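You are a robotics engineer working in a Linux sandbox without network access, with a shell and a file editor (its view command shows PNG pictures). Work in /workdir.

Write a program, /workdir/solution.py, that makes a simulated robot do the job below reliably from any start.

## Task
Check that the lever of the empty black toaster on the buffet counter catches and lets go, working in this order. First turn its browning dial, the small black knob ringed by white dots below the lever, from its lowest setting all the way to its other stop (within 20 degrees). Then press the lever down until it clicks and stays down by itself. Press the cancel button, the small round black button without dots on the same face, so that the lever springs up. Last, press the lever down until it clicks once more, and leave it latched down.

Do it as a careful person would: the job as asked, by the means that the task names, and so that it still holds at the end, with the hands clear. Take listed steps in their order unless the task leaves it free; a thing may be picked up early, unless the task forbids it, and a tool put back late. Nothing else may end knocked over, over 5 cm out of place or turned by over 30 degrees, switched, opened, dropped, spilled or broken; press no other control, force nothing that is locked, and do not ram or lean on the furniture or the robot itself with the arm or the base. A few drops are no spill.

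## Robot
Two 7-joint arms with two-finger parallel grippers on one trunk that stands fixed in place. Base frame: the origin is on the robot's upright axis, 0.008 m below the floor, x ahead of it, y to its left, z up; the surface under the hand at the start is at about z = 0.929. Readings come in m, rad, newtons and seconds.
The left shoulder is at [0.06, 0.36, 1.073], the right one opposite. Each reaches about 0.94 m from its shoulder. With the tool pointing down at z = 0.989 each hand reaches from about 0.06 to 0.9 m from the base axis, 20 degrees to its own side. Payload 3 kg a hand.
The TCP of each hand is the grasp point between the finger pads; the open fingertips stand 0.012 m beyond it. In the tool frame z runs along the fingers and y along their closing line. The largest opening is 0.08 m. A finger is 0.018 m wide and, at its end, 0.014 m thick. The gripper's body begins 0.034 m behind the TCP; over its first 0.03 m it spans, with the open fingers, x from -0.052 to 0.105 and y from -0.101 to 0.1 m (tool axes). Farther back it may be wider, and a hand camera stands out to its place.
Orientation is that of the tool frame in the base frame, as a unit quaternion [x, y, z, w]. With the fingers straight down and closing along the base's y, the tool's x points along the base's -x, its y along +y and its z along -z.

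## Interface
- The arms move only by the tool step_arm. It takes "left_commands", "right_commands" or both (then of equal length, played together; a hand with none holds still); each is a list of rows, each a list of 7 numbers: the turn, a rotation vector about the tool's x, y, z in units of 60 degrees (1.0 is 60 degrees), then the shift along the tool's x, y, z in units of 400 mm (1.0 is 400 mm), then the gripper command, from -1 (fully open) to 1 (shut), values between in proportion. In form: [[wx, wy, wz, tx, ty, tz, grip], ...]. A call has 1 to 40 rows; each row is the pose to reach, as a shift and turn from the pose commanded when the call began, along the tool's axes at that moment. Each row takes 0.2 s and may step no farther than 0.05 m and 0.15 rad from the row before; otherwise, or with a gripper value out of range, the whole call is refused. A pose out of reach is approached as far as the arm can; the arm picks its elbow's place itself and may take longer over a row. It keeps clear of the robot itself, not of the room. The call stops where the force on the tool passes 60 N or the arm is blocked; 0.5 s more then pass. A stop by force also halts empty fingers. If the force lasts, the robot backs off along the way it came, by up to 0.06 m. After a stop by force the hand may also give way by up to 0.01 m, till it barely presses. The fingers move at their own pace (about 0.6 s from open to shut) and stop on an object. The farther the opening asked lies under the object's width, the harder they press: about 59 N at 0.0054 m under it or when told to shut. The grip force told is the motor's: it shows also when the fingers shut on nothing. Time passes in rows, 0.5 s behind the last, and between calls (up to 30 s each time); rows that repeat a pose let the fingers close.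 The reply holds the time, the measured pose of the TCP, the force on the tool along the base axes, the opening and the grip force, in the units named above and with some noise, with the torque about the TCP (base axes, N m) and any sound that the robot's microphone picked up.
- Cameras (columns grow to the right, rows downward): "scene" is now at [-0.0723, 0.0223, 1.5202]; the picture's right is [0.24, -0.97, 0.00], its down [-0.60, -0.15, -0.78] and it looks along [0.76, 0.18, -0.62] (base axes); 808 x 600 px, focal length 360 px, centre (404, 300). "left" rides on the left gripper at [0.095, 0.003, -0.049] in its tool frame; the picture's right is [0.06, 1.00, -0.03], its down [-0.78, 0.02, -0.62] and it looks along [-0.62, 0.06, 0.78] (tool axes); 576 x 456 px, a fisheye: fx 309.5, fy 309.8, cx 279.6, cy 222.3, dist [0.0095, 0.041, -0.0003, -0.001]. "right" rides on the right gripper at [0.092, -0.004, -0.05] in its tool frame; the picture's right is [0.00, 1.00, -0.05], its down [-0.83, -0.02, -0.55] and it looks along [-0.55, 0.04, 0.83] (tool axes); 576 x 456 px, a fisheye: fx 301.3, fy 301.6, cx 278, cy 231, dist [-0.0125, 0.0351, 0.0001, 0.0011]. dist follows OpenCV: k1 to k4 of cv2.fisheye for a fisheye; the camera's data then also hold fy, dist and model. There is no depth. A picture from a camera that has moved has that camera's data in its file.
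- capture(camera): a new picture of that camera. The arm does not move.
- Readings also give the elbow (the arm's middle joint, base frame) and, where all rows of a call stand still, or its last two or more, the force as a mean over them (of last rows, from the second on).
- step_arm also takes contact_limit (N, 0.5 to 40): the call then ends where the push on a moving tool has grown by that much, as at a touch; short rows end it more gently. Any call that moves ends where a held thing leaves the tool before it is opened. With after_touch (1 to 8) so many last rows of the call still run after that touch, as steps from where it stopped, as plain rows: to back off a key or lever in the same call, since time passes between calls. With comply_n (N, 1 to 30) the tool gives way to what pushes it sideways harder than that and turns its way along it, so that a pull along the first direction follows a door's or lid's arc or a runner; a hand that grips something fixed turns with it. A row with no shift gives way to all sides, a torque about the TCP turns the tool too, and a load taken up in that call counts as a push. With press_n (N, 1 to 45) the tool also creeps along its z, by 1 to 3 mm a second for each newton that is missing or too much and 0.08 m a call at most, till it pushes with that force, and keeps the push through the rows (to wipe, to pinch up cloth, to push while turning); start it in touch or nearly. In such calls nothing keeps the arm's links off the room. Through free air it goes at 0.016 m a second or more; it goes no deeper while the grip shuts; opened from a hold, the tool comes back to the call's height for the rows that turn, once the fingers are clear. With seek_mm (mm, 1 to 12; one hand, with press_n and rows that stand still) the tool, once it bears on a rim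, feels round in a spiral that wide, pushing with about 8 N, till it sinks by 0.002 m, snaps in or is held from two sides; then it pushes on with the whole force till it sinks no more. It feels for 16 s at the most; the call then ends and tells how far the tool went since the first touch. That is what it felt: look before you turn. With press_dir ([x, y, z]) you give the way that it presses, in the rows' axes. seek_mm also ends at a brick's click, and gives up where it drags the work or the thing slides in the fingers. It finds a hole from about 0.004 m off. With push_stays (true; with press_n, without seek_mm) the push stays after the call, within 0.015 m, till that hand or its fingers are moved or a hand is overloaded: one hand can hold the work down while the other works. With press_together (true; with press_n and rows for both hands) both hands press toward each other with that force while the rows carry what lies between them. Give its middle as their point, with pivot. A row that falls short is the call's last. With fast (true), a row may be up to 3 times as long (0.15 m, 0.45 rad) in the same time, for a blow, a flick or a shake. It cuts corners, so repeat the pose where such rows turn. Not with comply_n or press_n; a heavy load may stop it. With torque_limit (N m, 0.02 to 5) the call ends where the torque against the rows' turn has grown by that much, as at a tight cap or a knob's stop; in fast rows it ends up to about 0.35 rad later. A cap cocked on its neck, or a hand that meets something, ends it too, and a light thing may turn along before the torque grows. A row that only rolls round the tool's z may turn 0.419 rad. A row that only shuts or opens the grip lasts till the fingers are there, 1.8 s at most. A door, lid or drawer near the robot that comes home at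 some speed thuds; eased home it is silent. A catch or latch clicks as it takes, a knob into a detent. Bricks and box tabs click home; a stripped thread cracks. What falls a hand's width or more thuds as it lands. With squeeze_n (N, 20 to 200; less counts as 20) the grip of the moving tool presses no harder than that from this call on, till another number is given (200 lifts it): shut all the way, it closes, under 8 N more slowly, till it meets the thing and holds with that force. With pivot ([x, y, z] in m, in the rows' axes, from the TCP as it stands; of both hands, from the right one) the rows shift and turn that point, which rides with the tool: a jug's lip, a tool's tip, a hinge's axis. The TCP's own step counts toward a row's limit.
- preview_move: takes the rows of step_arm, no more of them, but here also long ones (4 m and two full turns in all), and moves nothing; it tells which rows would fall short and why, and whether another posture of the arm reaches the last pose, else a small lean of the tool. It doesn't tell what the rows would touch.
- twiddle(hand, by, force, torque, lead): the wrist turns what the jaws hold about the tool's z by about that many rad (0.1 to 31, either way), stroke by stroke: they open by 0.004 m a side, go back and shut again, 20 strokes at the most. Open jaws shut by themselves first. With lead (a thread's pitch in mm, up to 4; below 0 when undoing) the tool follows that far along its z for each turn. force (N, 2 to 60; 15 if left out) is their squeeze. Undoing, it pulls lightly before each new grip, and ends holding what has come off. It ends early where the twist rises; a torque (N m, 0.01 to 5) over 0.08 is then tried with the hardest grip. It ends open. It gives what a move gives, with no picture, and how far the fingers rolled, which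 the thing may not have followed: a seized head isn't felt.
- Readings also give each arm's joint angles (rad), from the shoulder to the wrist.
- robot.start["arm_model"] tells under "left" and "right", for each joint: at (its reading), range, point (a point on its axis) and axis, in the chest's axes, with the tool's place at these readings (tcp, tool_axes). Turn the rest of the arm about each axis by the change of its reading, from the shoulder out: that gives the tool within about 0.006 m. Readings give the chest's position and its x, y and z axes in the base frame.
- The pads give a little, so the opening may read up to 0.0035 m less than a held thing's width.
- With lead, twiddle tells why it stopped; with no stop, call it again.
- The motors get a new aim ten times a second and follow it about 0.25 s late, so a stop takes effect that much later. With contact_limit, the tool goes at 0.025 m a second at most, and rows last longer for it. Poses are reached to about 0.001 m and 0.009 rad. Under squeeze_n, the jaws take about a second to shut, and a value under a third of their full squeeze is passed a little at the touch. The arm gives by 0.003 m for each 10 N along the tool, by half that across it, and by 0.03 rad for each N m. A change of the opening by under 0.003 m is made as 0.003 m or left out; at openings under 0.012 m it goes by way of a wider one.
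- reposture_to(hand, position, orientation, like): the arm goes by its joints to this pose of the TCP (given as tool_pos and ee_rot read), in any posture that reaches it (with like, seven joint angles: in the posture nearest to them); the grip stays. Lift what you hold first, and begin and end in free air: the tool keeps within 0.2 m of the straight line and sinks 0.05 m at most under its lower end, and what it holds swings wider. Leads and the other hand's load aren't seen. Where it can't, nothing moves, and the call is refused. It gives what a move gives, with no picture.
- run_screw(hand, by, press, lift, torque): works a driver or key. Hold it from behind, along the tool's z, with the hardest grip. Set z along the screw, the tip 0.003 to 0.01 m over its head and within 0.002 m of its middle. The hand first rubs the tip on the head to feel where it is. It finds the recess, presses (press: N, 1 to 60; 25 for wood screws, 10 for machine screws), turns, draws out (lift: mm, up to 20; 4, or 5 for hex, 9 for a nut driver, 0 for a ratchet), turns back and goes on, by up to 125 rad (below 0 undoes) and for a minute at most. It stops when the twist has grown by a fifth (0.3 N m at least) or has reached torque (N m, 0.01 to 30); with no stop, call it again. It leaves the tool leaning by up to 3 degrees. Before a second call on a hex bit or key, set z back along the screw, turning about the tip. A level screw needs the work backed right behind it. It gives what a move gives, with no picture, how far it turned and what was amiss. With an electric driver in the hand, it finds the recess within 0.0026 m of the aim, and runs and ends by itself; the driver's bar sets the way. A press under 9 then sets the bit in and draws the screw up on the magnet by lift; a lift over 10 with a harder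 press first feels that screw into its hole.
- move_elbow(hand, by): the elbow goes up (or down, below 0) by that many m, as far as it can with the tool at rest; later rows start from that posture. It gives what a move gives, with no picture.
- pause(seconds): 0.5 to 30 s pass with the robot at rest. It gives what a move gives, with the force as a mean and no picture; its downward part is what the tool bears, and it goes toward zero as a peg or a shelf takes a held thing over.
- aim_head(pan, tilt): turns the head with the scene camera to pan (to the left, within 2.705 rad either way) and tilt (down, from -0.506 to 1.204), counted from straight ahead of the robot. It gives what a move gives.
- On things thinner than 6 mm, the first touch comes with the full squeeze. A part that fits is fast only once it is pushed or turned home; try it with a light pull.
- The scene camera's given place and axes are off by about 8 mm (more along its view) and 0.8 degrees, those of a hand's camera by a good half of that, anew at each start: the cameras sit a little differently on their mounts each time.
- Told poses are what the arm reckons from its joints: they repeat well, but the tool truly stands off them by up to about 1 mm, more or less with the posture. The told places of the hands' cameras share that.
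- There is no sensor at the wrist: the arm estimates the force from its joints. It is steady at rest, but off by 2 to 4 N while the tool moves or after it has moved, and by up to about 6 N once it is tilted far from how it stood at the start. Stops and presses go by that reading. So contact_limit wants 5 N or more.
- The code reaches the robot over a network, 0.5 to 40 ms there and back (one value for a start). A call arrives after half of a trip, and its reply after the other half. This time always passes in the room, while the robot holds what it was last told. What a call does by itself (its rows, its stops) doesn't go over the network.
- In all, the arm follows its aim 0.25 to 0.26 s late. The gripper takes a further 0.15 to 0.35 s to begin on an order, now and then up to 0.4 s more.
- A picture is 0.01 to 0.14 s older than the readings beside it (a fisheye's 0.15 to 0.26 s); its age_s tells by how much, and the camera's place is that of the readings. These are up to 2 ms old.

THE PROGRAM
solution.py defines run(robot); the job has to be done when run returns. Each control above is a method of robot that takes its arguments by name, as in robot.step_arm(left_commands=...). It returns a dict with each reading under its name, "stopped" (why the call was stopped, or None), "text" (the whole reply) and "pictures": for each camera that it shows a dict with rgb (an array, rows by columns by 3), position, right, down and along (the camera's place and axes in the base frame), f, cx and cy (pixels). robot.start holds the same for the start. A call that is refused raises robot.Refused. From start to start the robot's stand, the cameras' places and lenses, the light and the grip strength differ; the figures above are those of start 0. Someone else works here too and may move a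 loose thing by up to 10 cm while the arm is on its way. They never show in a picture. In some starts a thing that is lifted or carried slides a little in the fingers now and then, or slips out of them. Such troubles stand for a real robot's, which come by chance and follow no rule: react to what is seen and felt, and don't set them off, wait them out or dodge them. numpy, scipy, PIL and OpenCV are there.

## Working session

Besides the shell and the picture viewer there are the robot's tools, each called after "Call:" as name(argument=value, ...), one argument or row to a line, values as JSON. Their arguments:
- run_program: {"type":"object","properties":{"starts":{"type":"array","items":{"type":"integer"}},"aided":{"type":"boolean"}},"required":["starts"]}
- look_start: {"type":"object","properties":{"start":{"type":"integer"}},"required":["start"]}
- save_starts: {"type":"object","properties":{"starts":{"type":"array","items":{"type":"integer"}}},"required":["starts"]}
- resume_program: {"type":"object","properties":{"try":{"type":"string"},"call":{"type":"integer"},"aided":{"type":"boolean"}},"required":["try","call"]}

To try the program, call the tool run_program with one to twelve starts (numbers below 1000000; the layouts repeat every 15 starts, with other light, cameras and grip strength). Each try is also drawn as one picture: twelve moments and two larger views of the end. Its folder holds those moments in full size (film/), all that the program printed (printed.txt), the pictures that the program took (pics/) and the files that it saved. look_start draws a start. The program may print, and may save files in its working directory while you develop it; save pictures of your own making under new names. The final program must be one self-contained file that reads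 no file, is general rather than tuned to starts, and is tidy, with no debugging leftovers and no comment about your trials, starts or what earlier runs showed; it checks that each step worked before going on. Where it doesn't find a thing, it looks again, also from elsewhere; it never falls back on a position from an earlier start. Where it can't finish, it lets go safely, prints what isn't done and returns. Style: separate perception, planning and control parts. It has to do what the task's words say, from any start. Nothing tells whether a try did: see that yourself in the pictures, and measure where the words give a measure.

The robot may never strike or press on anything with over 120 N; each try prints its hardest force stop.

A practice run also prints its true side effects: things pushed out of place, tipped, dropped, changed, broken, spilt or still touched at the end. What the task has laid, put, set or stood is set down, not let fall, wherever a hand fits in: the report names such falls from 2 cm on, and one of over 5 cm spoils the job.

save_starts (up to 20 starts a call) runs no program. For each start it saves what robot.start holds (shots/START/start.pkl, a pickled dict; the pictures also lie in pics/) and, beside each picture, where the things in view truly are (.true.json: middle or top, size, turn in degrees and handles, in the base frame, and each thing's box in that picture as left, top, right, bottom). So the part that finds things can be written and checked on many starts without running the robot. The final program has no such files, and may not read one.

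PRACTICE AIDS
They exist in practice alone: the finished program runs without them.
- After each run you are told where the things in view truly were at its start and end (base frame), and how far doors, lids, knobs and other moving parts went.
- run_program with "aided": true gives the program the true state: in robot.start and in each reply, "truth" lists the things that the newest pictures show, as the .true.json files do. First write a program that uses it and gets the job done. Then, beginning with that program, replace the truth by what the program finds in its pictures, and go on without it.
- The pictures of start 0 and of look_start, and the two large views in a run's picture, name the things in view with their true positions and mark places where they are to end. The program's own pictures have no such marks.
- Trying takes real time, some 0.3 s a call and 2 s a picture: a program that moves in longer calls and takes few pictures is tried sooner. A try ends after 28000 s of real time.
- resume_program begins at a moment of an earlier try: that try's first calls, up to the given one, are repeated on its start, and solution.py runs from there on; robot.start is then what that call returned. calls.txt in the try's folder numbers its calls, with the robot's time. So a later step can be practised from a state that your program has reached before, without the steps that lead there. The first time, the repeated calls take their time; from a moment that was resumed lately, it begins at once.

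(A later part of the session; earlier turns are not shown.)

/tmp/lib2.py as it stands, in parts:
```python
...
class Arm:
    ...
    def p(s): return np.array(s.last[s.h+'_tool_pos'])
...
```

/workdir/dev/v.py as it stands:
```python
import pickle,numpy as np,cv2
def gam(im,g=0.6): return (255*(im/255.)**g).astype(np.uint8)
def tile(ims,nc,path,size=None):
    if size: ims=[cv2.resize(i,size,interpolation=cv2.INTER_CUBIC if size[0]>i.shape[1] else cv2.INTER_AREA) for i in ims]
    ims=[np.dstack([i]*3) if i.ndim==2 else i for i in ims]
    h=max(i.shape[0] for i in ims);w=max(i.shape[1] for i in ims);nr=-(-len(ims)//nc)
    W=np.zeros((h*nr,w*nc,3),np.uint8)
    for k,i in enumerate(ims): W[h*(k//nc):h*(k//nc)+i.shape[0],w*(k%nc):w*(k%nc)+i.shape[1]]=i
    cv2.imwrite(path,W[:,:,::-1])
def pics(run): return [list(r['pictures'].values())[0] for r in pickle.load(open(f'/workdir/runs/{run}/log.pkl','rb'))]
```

Call:
run_program(
  starts=[0,1,5,7,9,10,11,12,13,14],
  aided=true,
)

```text
start 0: the program ran to its end; ended at 18 s after 16 calls; force stops 0; side effects: toaster lever was not taken as far as it goes; picture: runs/009_start0/film.png
truly, at the start (base frame, m): toaster browning dial middle [0.813, 0.307, 0.966], turned to 0.0 degrees (shut 0.0, open 250.0); toaster lever middle [0.903, 0.376, 1.055], slid to -0.0 (shut 0.0, open 0.076); microwave door middle [0.74, 0.016, 1.082], turned to 0.0 degrees (shut 0.0, open 100.0); microwave time dial middle [0.722, -0.235, 1.088], turned to 0.0 degrees (shut 0.0, open 330.0); wrapped napkin refill middle [0.886, -0.131, 1.275], turned -88.0 degrees; napkin dispenser middle [0.886, -0.131, 1.304], turned -88.0 degrees; breakfast plate middle [0.878, 0.11, 1.251], turned -118.0 degrees; breakfast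 plate middle [0.878, 0.108, 1.245], turned -124.0 degrees; breakfast plate middle [0.877, 0.109, 1.238], turned -122.0 degrees; breakfast plate middle [0.877, 0.109, 1.231], turned -119.0 degrees; microwave stop button middle [0.731, -0.212, 0.979], slid to -0.0 (shut 0.0, open 0.002); microwave start button middle [0.732, -0.256, 0.979], slid to -0.0 (shut 0.0, open 0.002)
truly, at the end (base frame, m): toaster browning dial middle [0.813, 0.307, 0.966], turned to 0.0 degrees (shut 0.0, open 250.0); toaster lever middle [0.903, 0.376, 1.055], slid to -0.0 (shut 0.0, open 0.076); toaster cancel button middle [0.793, 0.364, 0.966], slid to -0.0 (shut 0.0, open 0.002); breakfast plate middle [0.878, 0.11, 1.251], turned -118.0 degrees; breakfast plate middle [0.877, 0.109, 1.238], turned -122.0 degrees; breakfast plate middle [0.878, 0.108, 1.245], turned -124.0 degrees; breakfast plate middle [0.877, 0.109, 1.231], turned -119.0 degrees; microwave door middle [0.74, 0.016, 1.082], turned to 0.0 degrees (shut 0.0, open 100.0); toaster middle [0.931, 0.388, 1.023], turned -68.0 degrees
truly, parts that move: toaster browning dial turns from 0 (shut) to 250 (open) degrees: 0 at the start, 0 to 0 on the way, 0 at the end; toaster lever slides from 0 (shut) to 76 (open) mm: -0 at the start, -0 to -0 on the way, -0 at the end; microwave door turns from 0 (shut) to 100 (open) degrees: 0 at the start, 0 to 0 on the way, 0 at the end; microwave time dial turns from 0 (shut) to 330 (open) degrees: 0 at the start, 0 to 0 on the way, 0 at the end; microwave stop button slides from 0 (shut) to 2 (open) mm: -0 at the start, -0 to -0 on the way, -0 at the end; microwave start button slides from 0 (shut) to 2 (open) mm: -0 at the start, -0 to -0 on the way, -0 at the end; toaster cancel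 button slides from 0 (shut) to 2 (open) mm: -0 at the start, -0 to -0 on the way, -0 at the end; stirrer drawer slides from 0 (shut) to 380 (open) mm: 0 at the start, 0 to 0 on the way, 0 at the end
left True

start 1: the program ran to its end; ended at 18 s after 16 calls; force stops 0; side effects: toaster lever was not taken as far as it goes; picture: runs/009_start1/film.png
truly, at the start (base frame, m): toaster browning dial middle [0.64, 0.017, 0.951], turned to 0.0 degrees (shut 0.0, open 250.0); toaster lever middle [0.742, 0.067, 1.039], slid to -0.0 (shut 0.0, open 0.076); toaster cancel button middle [0.632, 0.077, 0.951], slid to -0.0 (shut 0.0, open 0.002); microwave door middle [0.605, -0.318, 1.066], turned to 0.0 degrees (shut 0.0, open 100.0); breakfast plate middle [0.845, -0.208, 1.236], turned -87.0 degrees; breakfast plate middle [0.846, -0.209, 1.229], turned -93.0 degrees; breakfast plate middle [0.845, -0.209, 1.223], turned -91.0 degrees; breakfast plate middle [0.845, -0.209, 1.216], turned -88.0 degrees; wrapped napkin refill middle [0.763, -0.453, 1.263], turned -84.0 degrees; napkin dispenser middle [0.763, -0.453, 1.294], turned -84.0 degrees; dispenser napkin middle [0.762, -0.456, 1.304], its own corners [[0.701, -0.388, 1.304], [0.712, -0.527, 1.304], [0.82, -0.523, 1.305], [0.809, -0.385, 1.305]], 100% lying open; dispenser napkin middle [0.766, -0.456, 1.303], its own corners [[0.705, -0.388, 1.303], [0.716, -0.526, 1.303], [0.824, -0.523, 1.304], [0.813, -0.384, 1.303]], 100% lying open; wrapped napkin bundle middle [0.763, -0.453, 1.403], turned -84.0 degrees; microwave turntable middle [0.786, -0.308, 0.961], turned to 0.0 degrees (shut 0.0, open 90.0); tea caddy middle [0.658, 0.27, 0.973], turned -80.0 degrees; toaster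 middle [0.772, 0.073, 1.008], turned -79.0 degrees
truly, at the end (base frame, m): toaster browning dial middle [0.64, 0.017, 0.951], turned to 0.0 degrees (shut 0.0, open 250.0); toaster lever middle [0.742, 0.067, 1.039], slid to -0.0 (shut 0.0, open 0.076); microwave door middle [0.605, -0.318, 1.066], turned to 0.0 degrees (shut 0.0, open 100.0); wrapped napkin bundle middle [0.763, -0.453, 1.403], turned -84.0 degrees; dispenser napkin middle [0.762, -0.456, 1.304], its own corners [[0.701, -0.388, 1.304], [0.712, -0.527, 1.304], [0.82, -0.523, 1.305], [0.809, -0.385, 1.305]], 100% lying open; napkin dispenser middle [0.763, -0.453, 1.294], turned -84.0 degrees; dispenser napkin middle [0.766, -0.456, 1.303], its own corners [[0.705, -0.388, 1.303], [0.716, -0.526, 1.303], [0.824, -0.523, 1.304], [0.813, -0.384, 1.303]], 100% lying open; microwave time dial middle [0.607, -0.569, 1.072], turned to 0.0 degrees (shut 0.0, open 330.0); wrapped napkin refill middle [0.763, -0.453, 1.263], turned -84.0 degrees
truly, parts that move: toaster browning dial turns from 0 (shut) to 250 (open) degrees: 0 at the start, 0 to 0 on the way, 0 at the end; toaster lever slides from 0 (shut) to 76 (open) mm: -0 at the start, -0 to -0 on the way, -0 at the end; toaster cancel button slides from 0 (shut) to 2 (open) mm: -0 at the start, -0 to -0 on the way, -0 at the end; microwave door turns from 0 (shut) to 100 (open) degrees: 0 at the start, 0 to 0 on the way, 0 at the end; microwave turntable turns from 0 (shut) to 90 (open) degrees: 0 at the start, 0 to 0 on the way, 0 at the end; microwave time dial turns from 0 (shut) to 330 (open) degrees: 0 at the start, 0 to 0 on the way, 0 at the end; stirrer drawer slides from 0 (shut) to 380 (open) mm: 0 at the start, 0 to 0 on the way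, 0 at the end
left True

start 5: the program ran to its end; ended at 18 s after 16 calls; force stops 0; side effects: toaster lever was not taken as far as it goes; picture: runs/009_start5/film.png
truly, at the start (base frame, m): toaster browning dial middle [0.728, 0.171, 0.966], turned to 0.0 degrees (shut 0.0, open 250.0); toaster lever middle [0.793, 0.264, 1.054], slid to -0.0 (shut 0.0, open 0.076); microwave door middle [0.616, -0.083, 1.081], turned to 0.0 degrees (shut 0.0, open 100.0); dispenser napkin middle [0.759, -0.236, 1.317], its own corners [[0.704, -0.162, 1.317], [0.702, -0.301, 1.318], [0.81, -0.308, 1.318], [0.812, -0.17, 1.319]], 100% lying open; napkin dispenser middle [0.759, -0.233, 1.307], turned -90.0 degrees; dispenser napkin middle [0.763, -0.236, 1.316], its own corners [[0.708, -0.162, 1.316], [0.706, -0.301, 1.316], [0.814, -0.308, 1.318], [0.816, -0.17, 1.316]], 100% lying open; wrapped napkin refill middle [0.759, -0.233, 1.277], turned -90.0 degrees; microwave time dial middle [0.593, -0.333, 1.087], turned to 0.0 degrees (shut 0.0, open 330.0); tea sachet middle [0.652, 0.451, 0.943], turned -66.0 degrees
truly, at the end (base frame, m): toaster browning dial middle [0.728, 0.171, 0.966], turned to 0.0 degrees (shut 0.0, open 250.0); toaster lever middle [0.793, 0.264, 1.054], slid to -0.0 (shut 0.0, open 0.076); toaster cancel button middle [0.693, 0.219, 0.966], slid to -0.0 (shut 0.0, open 0.002); microwave door middle [0.616, -0.083, 1.081], turned to 0.0 degrees (shut 0.0, open 100.0); breakfast plate middle [0.839, 0.016, 1.25], turned -141.0 degrees; breakfast plate middle [0.839, 0.015, 1.244], turned -147.0 degrees; breakfast plate middle [0.838, 0.015, 1.237], turned -145.0 degrees; breakfast plate middle [0.839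, 0.016, 1.23], turned -142.0 degrees; microwave time dial middle [0.593, -0.333, 1.087], turned to 0.0 degrees (shut 0.0, open 330.0); wrapped napkin refill middle [0.759, -0.233, 1.277], turned -90.0 degrees; napkin dispenser middle [0.759, -0.233, 1.307], turned -90.0 degrees; toaster middle [0.817, 0.283, 1.023], turned -50.0 degrees; dispenser napkin middle [0.759, -0.236, 1.317], its own corners [[0.704, -0.162, 1.317], [0.702, -0.301, 1.318], [0.81, -0.308, 1.318], [0.812, -0.17, 1.319]], 100% lying open; dispenser napkin middle [0.763, -0.236, 1.316], its own corners [[0.708, -0.162, 1.316], [0.706, -0.301, 1.316], [0.814, -0.308, 1.318], [0.816, -0.17, 1.316]], 100% lying open; wrapped napkin bundle middle [0.759, -0.233, 1.413], turned -90.0 degrees; microwave turntable middle [0.797, -0.09, 0.976], turned to 0.0 degrees (shut 0.0, open 90.0)
truly, parts that move: toaster browning dial turns from 0 (shut) to 250 (open) degrees: 0 at the start, 0 to 0 on the way, 0 at the end; toaster lever slides from 0 (shut) to 76 (open) mm: -0 at the start, -0 to -0 on the way, -0 at the end; microwave door turns from 0 (shut) to 100 (open) degrees: 0 at the start, 0 to 0 on the way, 0 at the end; microwave time dial turns from 0 (shut) to 330 (open) degrees: 0 at the start, 0 to 0 on the way, 0 at the end; stirrer drawer slides from 0 (shut) to 380 (open) mm: 0 at the start, 0 to 0 on the way, 0 at the end; toaster cancel button slides from 0 (shut) to 2 (open) mm: -0 at the start, -0 to -0 on the way, -0 at the end; microwave turntable turns from 0 (shut) to 90 (open) degrees: 0 at the start, 0 to 0 on the way, 0 at the end
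left True

start 7: the program ran to its end; ended at 20 s after 19 calls; force stops 0; side effects: toaster lever was not taken as far as it goes; picture: runs/009_start7/film.png
truly, at the start (base frame, m): toaster browning dial middle [0.644, -0.022, 0.955], turned to 0.0 degrees (shut 0.0, open 250.0); toaster lever middle [0.753, 0.012, 1.043], slid to -0.0 (shut 0.0, open 0.076); breakfast plate middle [0.704, -0.255, 1.24], turned -92.0 degrees; breakfast plate middle [0.704, -0.256, 1.233], turned -99.0 degrees; breakfast plate middle [0.704, -0.256, 1.227], turned -97.0 degrees; breakfast plate middle [0.704, -0.256, 1.22], turned -94.0 degrees; microwave door middle [0.558, -0.342, 1.07], turned to 0.0 degrees (shut 0.0, open 100.0); dispenser napkin middle [0.69, -0.505, 1.307], its own corners [[0.641, -0.427, 1.307], [0.629, -0.566, 1.307], [0.735, -0.58, 1.308], [0.748, -0.442, 1.309]], 100% lying open; napkin dispenser middle [0.69, -0.502, 1.297], turned -94.0 degrees; dispenser napkin middle [0.694, -0.505, 1.306], its own corners [[0.645, -0.427, 1.306], [0.632, -0.566, 1.306], [0.739, -0.581, 1.308], [0.752, -0.442, 1.306]], 100% lying open; wrapped napkin refill middle [0.69, -0.502, 1.267], turned -94.0 degrees; tea caddy middle [0.689, 0.257, 0.976], turned -96.0 degrees; wire tea rack middle [0.689, 0.257, 1.031], turned -96.0 degrees; tea sachet middle [0.646, 0.228, 0.932], turned -97.0 degrees; tea sachet middle [0.652, 0.294, 0.932], turned -96.0 degrees; tea sachet middle [0.726, 0.219, 0.932], turned -97.0 degrees
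truly, at the end (base frame, m): toaster browning dial middle [0.644, -0.022, 0.955], turned to 0.0 degrees (shut 0.0, open 250.0); toaster lever middle [0.753, 0.012, 1.043], slid to -0.0 (shut 0.0, open 0.076); breakfast plate middle [0.704, -0.255, 1.24], turned -92.0 degrees; breakfast plate middle [0.704, -0.256, 1.233], turned -99.0 degrees; breakfast plate middle [0.704, -0.256, 1.227], turned -97.0 degrees; breakfast plate middle [0.704, -0.256, 1.22], turned -94.0 degrees; microwave door middle [0.558, -0.342, 1.07], turned to 0.0 degrees (shut 0.0, open 100.0); wrapped napkin bundle middle [0.69, -0.502, 1.404], turned -94.0 degrees; dispenser napkin middle [0.69, -0.505, 1.307], its own corners [[0.641, -0.427, 1.307], [0.629, -0.566, 1.307], [0.735, -0.58, 1.308], [0.748, -0.442, 1.309]], 100% lying open; napkin dispenser middle [0.69, -0.502, 1.297], turned -94.0 degrees; dispenser napkin middle [0.694, -0.505, 1.306], its own corners [[0.645, -0.427, 1.306], [0.632, -0.566, 1.306], [0.739, -0.581, 1.308], [0.752, -0.442, 1.306]], 100% lying open; wrapped napkin refill middle [0.69, -0.502, 1.267], turned -94.0 degrees; microwave time dial middle [0.517, -0.589, 1.076], turned to 0.0 degrees (shut 0.0, open 330.0)
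truly, parts that move: toaster browning dial turns from 0 (shut) to 250 (open) degrees: 0 at the start, 0 to 0 on the way, 0 at the end; toaster lever slides from 0 (shut) to 76 (open) mm: -0 at the start, -0 to -0 on the way, -0 at the end; microwave door turns from 0 (shut) to 100 (open) degrees: 0 at the start, 0 to 0 on the way, 0 at the end; microwave time dial turns from 0 (shut) to 330 (open) degrees: 0 at the start, 0 to 0 on the way, 0 at the end; toaster cancel button slides from 0 (shut) to 2 (open) mm: -0 at the start, -0 to -0 on the way, -0 at the end; stirrer drawer slides from 0 (shut) to 380 (open) mm: 0 at the start, 0 to 0 on the way, 0 at the end
left True
<class 'dict'> {'stopped': None, 'text': 'left hand would fall short: row 2, 3 (row 2: the arm is stretched; short by 0.496 m and 0.0 rad; another posture of the arm reaches the last pose)', 'left hand would fall short': 'row 2, 3 (row 2: the arm is stretched; short by 0.496 m and 0.0 rad; another posture of the arm reaches the last pose)', 'pictures': {}} {'stopped': None, 'text': 'every row is in reach', 'every row is in reach': '', 'pictures': {}}

start 9: the program ran to its end; ended at 19 s after 16 calls; force stops 0; side effects: toaster lever was not taken as far as it goes; picture: runs/009_start9/film.png
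truly, at the start (base frame, m): toaster browning dial middle [0.632, 0.075, 0.967], turned to 0.0 degrees (shut 0.0, open 250.0); toaster lever middle [0.745, 0.065, 1.055], slid to -0.0 (shut 0.0, open 0.076); breakfast plate middle [0.806, -0.218, 1.252], turned -50.0 degrees; breakfast plate middle [0.807, -0.218, 1.245], turned -56.0 degrees; breakfast plate middle [0.807, -0.218, 1.239], turned -54.0 degrees; breakfast plate middle [0.806, -0.218, 1.232], turned -51.0 degrees; microwave door middle [0.615, -0.319, 1.082], turned to 0.0 degrees (shut 0.0, open 100.0); napkin dispenser middle [0.77, -0.456, 1.306], turned -85.0 degrees; dispenser napkin middle [0.77, -0.459, 1.316], its own corners [[0.709, -0.39, 1.317], [0.719, -0.529, 1.317], [0.827, -0.526, 1.318], [0.817, -0.388, 1.318]], 100% lying open; wrapped napkin refill middle [0.77, -0.456, 1.277], turned -85.0 degrees; dispenser napkin middle [0.774, -0.458, 1.315], its own corners [[0.713, -0.39, 1.315], [0.723, -0.528, 1.315], [0.831, -0.526, 1.317], [0.821, -0.388, 1.315]], 100% lying open; wrapped napkin bundle middle [0.77, -0.456, 1.41], turned -85.0 degrees; butter bin middle [0.752, 0.577, 1.189], turned 5.0 degrees; microwave turntable middle [0.795, -0.31, 0.977], turned to 0.0 degrees (shut 0.0, open 90.0); jam portion middle [0.539, 0.479, 0.957], turned 5.0 degrees; wire bin rack middle [0.689, 0.571, 1.029], turned -85.0 degrees
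truly, at the end (base frame, m): toaster browning dial middle [0.632, 0.075, 0.967], turned to 0.0 degrees (shut 0.0, open 250.0); toaster lever middle [0.745, 0.065, 1.055], slid to -0.0 (shut 0.0, open 0.076); microwave door middle [0.615, -0.319, 1.082], turned to 0.0 degrees (shut 0.0, open 100.0); toaster middle [0.774, 0.054, 1.024], turned -110.0 degrees; breakfast plate middle [0.806, -0.218, 1.252], turned -50.0 degrees; breakfast plate middle [0.807, -0.218, 1.245], turned -56.0 degrees; breakfast plate middle [0.807, -0.218, 1.239], turned -54.0 degrees; breakfast plate middle [0.806, -0.218, 1.232], turned -51.0 degrees; tea sachet middle [0.644, 0.254, 0.943], turned -99.0 degrees; jam portion middle [0.539, 0.479, 0.957], turned 5.0 degrees
truly, parts that move: toaster browning dial turns from 0 (shut) to 250 (open) degrees: 0 at the start, 0 to 0 on the way, 0 at the end; toaster lever slides from 0 (shut) to 76 (open) mm: -0 at the start, -0 to -0 on the way, -0 at the end; microwave door turns from 0 (shut) to 100 (open) degrees: 0 at the start, 0 to 0 on the way, 0 at the end; microwave turntable turns from 0 (shut) to 90 (open) degrees: 0 at the start, 0 to 0 on the way, 0 at the end; microwave time dial turns from 0 (shut) to 330 (open) degrees: 0 at the start, 0 to 0 on the way, 0 at the end; toaster cancel button slides from 0 (shut) to 2 (open) mm: -0 at the start, -0 to -0 on the way, -0 at the end; stirrer drawer slides from 0 (shut) to 380 (open) mm: 0 at the start, 0 to 0 on the way, 0 at the end
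(-0.2, 0.13, 0.33) None [ 0.93  0.81  0.51  0.43 -0.76  1.94  1.5 ]
right True

start 10: the program ran to its end; ended at 18 s after 16 calls; force stops 0; side effects: toaster lever was not taken as far as it goes; picture: runs/009_start10/film.png
truly, at the start (base frame, m): toaster browning dial middle [0.676, -0.016, 0.967], turned to 0.0 degrees (shut 0.0, open 250.0); toaster lever middle [0.752, 0.069, 1.055], slid to -0.0 (shut 0.0, open 0.076); toaster cancel button middle [0.647, 0.036, 0.967], slid to -0.0 (shut 0.0, open 0.002); microwave door middle [0.612, -0.295, 1.082], turned to 0.0 degrees (shut 0.0, open 100.0); breakfast plate middle [0.752, -0.191, 1.252], turned -74.0 degrees; breakfast plate middle [0.753, -0.192, 1.245], turned -80.0 degrees; breakfast plate middle [0.753, -0.192, 1.238], turned -78.0 degrees; breakfast plate middle [0.753, -0.192, 1.232], turned -75.0 degrees; wrapped napkin refill middle [0.767, -0.433, 1.278], turned -85.0 degrees; dispenser napkin middle [0.767, -0.436, 1.318], its own corners [[0.706, -0.367, 1.318], [0.715, -0.505, 1.319], [0.823, -0.504, 1.319], [0.814, -0.365, 1.32]], 100% lying open; napkin dispenser middle [0.767, -0.433, 1.308], turned -85.0 degrees; dispenser napkin middle [0.771, -0.435, 1.317], its own corners [[0.71, -0.366, 1.317], [0.719, -0.505, 1.317], [0.827, -0.503, 1.319], [0.818, -0.365, 1.317]], 100% lying open; microwave time dial middle [0.609, -0.546, 1.088], turned to 0.0 degrees (shut 0.0, open 330.0); microwave stop button middle [0.616, -0.523, 0.979], slid to -0.0 (shut 0.0, open 0.002); microwave turntable middle [0.793, -0.287, 0.977], turned to 0.0 degrees (shut 0.0, open 90.0); tea caddy middle [0.679, 0.278, 0.988], turned -49.0 degrees
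truly, at the end (base frame, m): toaster browning dial middle [0.676, -0.016, 0.967], turned to 0.0 degrees (shut 0.0, open 250.0); toaster lever middle [0.752, 0.069, 1.055], slid to -0.0 (shut 0.0, open 0.076); toaster cancel button middle [0.647, 0.036, 0.967], slid to -0.0 (shut 0.0, open 0.002); breakfast plate middle [0.752, -0.191, 1.252], turned -74.0 degrees; breakfast plate middle [0.753, -0.192, 1.245], turned -80.0 degrees; breakfast plate middle [0.753, -0.192, 1.238], turned -78.0 degrees; breakfast plate middle [0.753, -0.192, 1.232], turned -75.0 degrees; microwave door middle [0.612, -0.295, 1.082], turned to 0.0 degrees (shut 0.0, open 100.0); microwave time dial middle [0.609, -0.546, 1.088], turned to 0.0 degrees (shut 0.0, open 330.0); dispenser napkin middle [0.767, -0.436, 1.318], its own corners [[0.706, -0.367, 1.318], [0.715, -0.505, 1.319], [0.823, -0.504, 1.319], [0.814, -0.365, 1.32]], 100% lying open; wrapped napkin bundle middle [0.767, -0.433, 1.413], turned -85.0 degrees; napkin dispenser middle [0.767, -0.433, 1.308], turned -85.0 degrees; dispenser napkin middle [0.771, -0.435, 1.317], its own corners [[0.71, -0.366, 1.317], [0.719, -0.505, 1.317], [0.827, -0.503, 1.319], [0.818, -0.365, 1.317]], 100% lying open; wrapped napkin refill middle [0.767, -0.433, 1.278], turned -85.0 degrees; toaster middle [0.778, 0.086, 1.024], turned -57.0 degrees
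truly, parts that move: toaster browning dial turns from 0 (shut) to 250 (open) degrees: 0 at the start, 0 to 0 on the way, 0 at the end; toaster lever slides from 0 (shut) to 76 (open) mm: -0 at the start, -0 to -0 on the way, -0 at the end; toaster cancel button slides from 0 (shut) to 2 (open) mm: -0 at the start, -0 to -0 on the way, -0 at the end; microwave door turns from 0 (shut) to 100 (open) degrees: 0 at the start, 0 to 0 on the way, 0 at the end; microwave time dial turns from 0 (shut) to 330 (open) degrees: 0 at the start, 0 to 0 on the way, 0 at the end; microwave stop button slides from 0 (shut) to 2 (open) mm: -0 at the start, -0 to -0 on the way, -0 at the end; microwave turntable turns from 0 (shut) to 90 (open) degrees: 0 at the start, 0 to 0 on the way, 0 at the end; stirrer drawer slides from 0 (shut) to 380 (open) mm: 0 at the start, 0 to 0 on the way, 0 at the end
left True

start 11: the program ran to its end; ended at 19 s after 16 calls; force stops 0; side effects: toaster lever was not taken as far as it goes; picture: runs/009_start11/film.png
truly, at the start (base frame, m): toaster browning dial middle [0.657, -0.063, 0.963], turned to 0.0 degrees (shut 0.0, open 250.0); toaster lever middle [0.756, -0.008, 1.051], slid to -0.0 (shut 0.0, open 0.076); breakfast plate middle [0.72, -0.265, 1.247], turned -115.0 degrees; breakfast plate middle [0.72, -0.267, 1.241], turned -121.0 degrees; breakfast plate middle [0.72, -0.266, 1.234], turned -119.0 degrees; breakfast plate middle [0.72, -0.266, 1.228], turned -116.0 degrees; microwave door middle [0.555, -0.349, 1.078], turned to 0.0 degrees (shut 0.0, open 100.0); wrapped napkin refill middle [0.685, -0.51, 1.269], turned -94.0 degrees; napkin dispenser middle [0.685, -0.51, 1.296], turned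 -94.0 degrees; dispenser napkin middle [0.684, -0.513, 1.305], its own corners [[0.636, -0.435, 1.305], [0.622, -0.573, 1.305], [0.729, -0.589, 1.306], [0.743, -0.452, 1.306]], 100% lying open; dispenser napkin middle [0.688, -0.513, 1.304], its own corners [[0.64, -0.435, 1.304], [0.626, -0.574, 1.304], [0.733, -0.59, 1.305], [0.747, -0.452, 1.304]], 100% lying open; wrapped napkin bundle middle [0.685, -0.51, 1.395], turned -94.0 degrees; microwave turntable middle [0.734, -0.371, 0.973], turned to 0.0 degrees (shut 0.0, open 90.0); microwave time dial middle [0.51, -0.596, 1.084], turned to -0.0 degrees (shut 0.0, open 330.0); microwave stop button middle [0.521, -0.574, 0.975], slid to -0.0 (shut 0.0, open 0.002); microwave start button middle [0.518, -0.618, 0.975], slid to -0.0 (shut 0.0, open 0.002)
truly, at the end (base frame, m): toaster browning dial middle [0.657, -0.063, 0.963], turned to 0.0 degrees (shut 0.0, open 250.0); toaster lever middle [0.756, -0.008, 1.051], slid to -0.0 (shut 0.0, open 0.076); toaster cancel button middle [0.646, -0.004, 0.963], slid to -0.0 (shut 0.0, open 0.002); microwave door middle [0.555, -0.349, 1.078], turned to 0.0 degrees (shut 0.0, open 100.0); breakfast plate middle [0.72, -0.265, 1.247], turned -115.0 degrees; breakfast plate middle [0.72, -0.267, 1.241], turned -121.0 degrees; breakfast plate middle [0.72, -0.266, 1.234], turned -119.0 degrees; breakfast plate middle [0.72, -0.266, 1.228], turned -116.0 degrees; toaster middle [0.786, 0.0, 1.02], turned -76.0 degrees; wrapped napkin refill middle [0.685, -0.51, 1.269], turned -94.0 degrees
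truly, parts that move: toaster browning dial turns from 0 (shut) to 250 (open) degrees: 0 at the start, 0 to 0 on the way, 0 at the end; toaster lever slides from 0 (shut) to 76 (open) mm: -0 at the start, -0 to -0 on the way, -0 at the end; microwave door turns from 0 (shut) to 100 (open) degrees: 0 at the start, 0 to 0 on the way, 0 at the end; microwave turntable turns from 0 (shut) to 90 (open) degrees: 0 at the start, 0 to 0 on the way, 0 at the end; microwave time dial turns from 0 (shut) to 330 (open) degrees: -0 at the start, -0 to -0 on the way, -0 at the end; microwave stop button slides from 0 (shut) to 2 (open) mm: -0 at the start, -0 to -0 on the way, -0 at the end; microwave start button slides from 0 (shut) to 2 (open) mm: -0 at the start, -0 to -0 on the way, -0 at the end; toaster cancel button slides from 0 (shut) to 2 (open) mm: -0 at the start, -0 to -0 on the way, -0 at the end
right True

start 12: the program ran to its end; ended at 18 s after 16 calls; force stops 0; side effects: toaster lever was not taken as far as it goes; picture: runs/009_start12/film.png
truly, at the start (base frame, m): toaster browning dial middle [0.651, -0.085, 0.949], turned to 0.0 degrees (shut 0.0, open 250.0); toaster lever middle [0.74, -0.015, 1.037], slid to -0.0 (shut 0.0, open 0.076); toaster cancel button middle [0.631, -0.028, 0.949], slid to -0.0 (shut 0.0, open 0.002); microwave door middle [0.575, -0.37, 1.064], turned to 0.0 degrees (shut 0.0, open 100.0); napkin dispenser middle [0.713, -0.524, 1.283], turned -91.0 degrees; dispenser napkin middle [0.712, -0.527, 1.293], its own corners [[0.66, -0.452, 1.293], [0.654, -0.591, 1.293], [0.761, -0.601, 1.294], [0.768, -0.463, 1.294]], 100% lying open; wrapped napkin refill middle [0.713, -0.524, 1.255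], turned -91.0 degrees; dispenser napkin middle [0.716, -0.527, 1.292], its own corners [[0.664, -0.452, 1.292], [0.658, -0.591, 1.292], [0.765, -0.601, 1.293], [0.772, -0.463, 1.292]], 100% lying open; wrapped napkin bundle middle [0.713, -0.524, 1.382], turned -91.0 degrees; breakfast plate middle [0.814, -0.303, 1.233], turned -135.0 degrees; breakfast plate middle [0.813, -0.304, 1.227], turned -141.0 degrees; breakfast plate middle [0.813, -0.304, 1.22], turned -139.0 degrees; breakfast plate middle [0.813, -0.304, 1.213], turned -136.0 degrees; microwave time dial middle [0.543, -0.619, 1.07], turned to 0.0 degrees (shut 0.0, open 330.0); tea sachet middle [0.656, 0.221, 0.926], turned -92.0 degrees; microwave turntable middle [0.755, -0.383, 0.959], turned to 0.0 degrees (shut 0.0, open 90.0)
truly, at the end (base frame, m): toaster browning dial middle [0.651, -0.085, 0.949], turned to 0.0 degrees (shut 0.0, open 250.0); toaster lever middle [0.74, -0.015, 1.037], slid to -0.0 (shut 0.0, open 0.076); microwave door middle [0.575, -0.37, 1.064], turned to 0.0 degrees (shut 0.0, open 100.0); breakfast plate middle [0.814, -0.303, 1.233], turned -135.0 degrees; breakfast plate middle [0.813, -0.304, 1.227], turned -141.0 degrees; breakfast plate middle [0.813, -0.304, 1.22], turned -139.0 degrees; breakfast plate middle [0.813, -0.304, 1.213], turned -136.0 degrees
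truly, parts that move: toaster browning dial turns from 0 (shut) to 250 (open) degrees: 0 at the start, 0 to 0 on the way, 0 at the end; toaster lever slides from 0 (shut) to 76 (open) mm: -0 at the start, -0 to -0 on the way, -0 at the end; toaster cancel button slides from 0 (shut) to 2 (open) mm: -0 at the start, -0 to -0 on the way, -0 at the end; microwave door turns from 0 (shut) to 100 (open) degrees: 0 at the start, 0 to 0 on the way, 0 at the end; microwave time dial turns from 0 (shut) to 330 (open) degrees: 0 at the start, 0 to 0 on the way, 0 at the end; microwave turntable turns from 0 (shut) to 90 (open) degrees: 0 at the start, 0 to 0 on the way, 0 at the end; microwave stop button slides from 0 (shut) to 2 (open) mm: -0 at the start, -0 to -0 on the way, -0 at the end; stirrer drawer slides from 0 (shut) to 380 (open) mm: 0 at the start, 0 to 0 on the way, 0 at the end
right True

start 13: the program ran to its end; ended at 21 s after 16 calls; force stops 0; side effects: toaster lever was not taken as far as it goes; picture: runs/009_start13/film.png
truly, at the start (base frame, m): toaster browning dial middle [0.66, 0.141, 0.954], turned to 0.0 degrees (shut 0.0, open 250.0); toaster lever middle [0.755, 0.08, 1.042], slid to -0.0 (shut 0.0, open 0.076); butter bin middle [0.77, 0.57, 1.161], turned 4.0 degrees; jam portion middle [0.563, 0.484, 0.942], turned 4.0 degrees; breakfast plate middle [0.762, -0.217, 1.239], turned -100.0 degrees; breakfast plate middle [0.763, -0.218, 1.232], turned -106.0 degrees; jam bin middle [0.586, 0.556, 0.985], turned 4.0 degrees; wire bin rack middle [0.71, 0.565, 1.011], turned -86.0 degrees; breakfast plate middle [0.762, -0.218, 1.226], turned -104.0 degrees; breakfast plate middle [0.762, -0.218, 1.219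], turned -101.0 degrees; jam portion middle [0.619, 0.489, 0.942], turned 6.0 degrees; tea caddy middle [0.688, 0.311, 0.976], turned -85.0 degrees; jam portion middle [0.56, 0.531, 0.942], turned 3.0 degrees; tea sachet middle [0.644, 0.342, 0.93], turned -86.0 degrees; wire tea rack middle [0.688, 0.311, 1.026], turned -85.0 degrees; jam portion middle [0.615, 0.535, 0.942], turned 3.0 degrees
truly, at the end (base frame, m): toaster browning dial middle [0.66, 0.141, 0.954], turned to 0.0 degrees (shut 0.0, open 250.0); toaster lever middle [0.755, 0.08, 1.042], slid to -0.0 (shut 0.0, open 0.076); toaster middle [0.776, 0.057, 1.011], turned -138.0 degrees; breakfast plate middle [0.762, -0.217, 1.239], turned -100.0 degrees; breakfast plate middle [0.763, -0.218, 1.232], turned -106.0 degrees; breakfast plate middle [0.762, -0.218, 1.226], turned -104.0 degrees; breakfast plate middle [0.762, -0.218, 1.219], turned -101.0 degrees; tea sachet middle [0.649, 0.273, 0.93], turned -85.0 degrees
truly, parts that move: toaster browning dial turns from 0 (shut) to 250 (open) degrees: 0 at the start, 0 to 0 on the way, 0 at the end; toaster lever slides from 0 (shut) to 76 (open) mm: -0 at the start, -0 to -0 on the way, -0 at the end; microwave door turns from 0 (shut) to 100 (open) degrees: 0 at the start, 0 to 0 on the way, 0 at the end; microwave time dial turns from 0 (shut) to 330 (open) degrees: -0 at the start, -0 to -0 on the way, -0 at the end; stirrer drawer slides from 0 (shut) to 380 (open) mm: 0 at the start, 0 to 0 on the way, 0 at the end; toaster cancel button slides from 0 (shut) to 2 (open) mm: -0 at the start, -0 to -0 on the way, -0 at the end
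(-0.2, 0.13, 0.33) None [ 0.83  0.68  0.3   0.49 -0.45  1.84  0.97]
right True

start 14: the program ran to its end; ended at 19 s after 16 calls; force stops 0; side effects: toaster lever was not taken as far as it goes; picture: runs/009_start14/film.png
truly, at the start (base frame, m): toaster browning dial middle [0.636, 0.119, 0.959], turned to 0.0 degrees (shut 0.0, open 250.0); toaster lever middle [0.739, 0.071, 1.048], slid to -0.0 (shut 0.0, open 0.076); microwave door middle [0.61, -0.323, 1.075], turned to 0.0 degrees (shut 0.0, open 100.0); butter bin middle [0.75, 0.573, 1.19], turned 5.0 degrees; breakfast plate middle [0.832, -0.202, 1.244], turned -107.0 degrees; breakfast plate middle [0.832, -0.203, 1.238], turned -113.0 degrees; breakfast plate middle [0.832, -0.203, 1.231], turned -111.0 degrees; breakfast plate middle [0.832, -0.202, 1.224], turned -108.0 degrees; wire bin rack middle [0.684, 0.566, 1.027], turned -85.0 degrees; tea caddy middle [0.619, 0.284, 0.983], turned -80.0 degrees; wire tea rack middle [0.618, 0.284, 1.033], turned -80.0 degrees; toaster middle [0.762, 0.051, 1.016], turned -130.0 degrees; jam bin middle [0.547, 0.553, 0.995], turned 5.0 degrees; jam portion middle [0.527, 0.473, 0.949], turned 5.0 degrees; jam portion middle [0.582, 0.479, 0.949], turned 7.0 degrees; tea sachet middle [0.573, 0.31, 0.936], turned -81.0 degrees
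truly, at the end (base frame, m): toaster browning dial middle [0.636, 0.119, 0.959], turned to 0.0 degrees (shut 0.0, open 250.0); toaster lever middle [0.739, 0.071, 1.048], slid to -0.0 (shut 0.0, open 0.076); tea sachet middle [0.584, 0.244, 0.936], turned -81.0 degrees; toaster middle [0.762, 0.051, 1.016], turned -130.0 degrees; tea caddy middle [0.619, 0.284, 0.983], turned -80.0 degrees; wire tea rack middle [0.618, 0.284, 1.033], turned -80.0 degrees; microwave door middle [0.61, -0.323, 1.075], turned to 0.0 degrees (shut 0.0, open 100.0); tea sachet middle [0.573, 0.31, 0.936], turned -81.0 degrees; tea sachet middle [0.665, 0.258, 0.936], turned -80.0 degrees; jam portion middle [0.527, 0.473, 0.949], turned 5.0 degrees
truly, parts that move: toaster browning dial turns from 0 (shut) to 250 (open) degrees: 0 at the start, 0 to 0 on the way, 0 at the end; toaster lever slides from 0 (shut) to 76 (open) mm: -0 at the start, -0 to -0 on the way, -0 at the end; microwave door turns from 0 (shut) to 100 (open) degrees: 0 at the start, 0 to 0 on the way, 0 at the end; microwave time dial turns from 0 (shut) to 330 (open) degrees: 0 at the start, 0 to 0 on the way, 0 at the end; stirrer drawer slides from 0 (shut) to 380 (open) mm: 0 at the start, 0 to 0 on the way, 0 at the end; toaster cancel button slides from 0 (shut) to 2 (open) mm: -0 at the start, -0 to -0 on the way, -0 at the end
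(-0.2, 0.13, 0.33) None [ 0.97  0.78  0.31  0.4  -0.57  1.91  1.29]
right True
```

```bash
cd /workdir/dev
python3 -c "
from v import *
P=pics('009_start5')[1:];Q=pics('009_start14')[1:]
tile([gam(p['rgb'][::-1,::-1]) for p in [P[0],P[1],P[2],P[4],Q[0],Q[1],Q[3],Q[5]]],4,'../pics/a.png',(400,317))"
```

```text
(no output)
```

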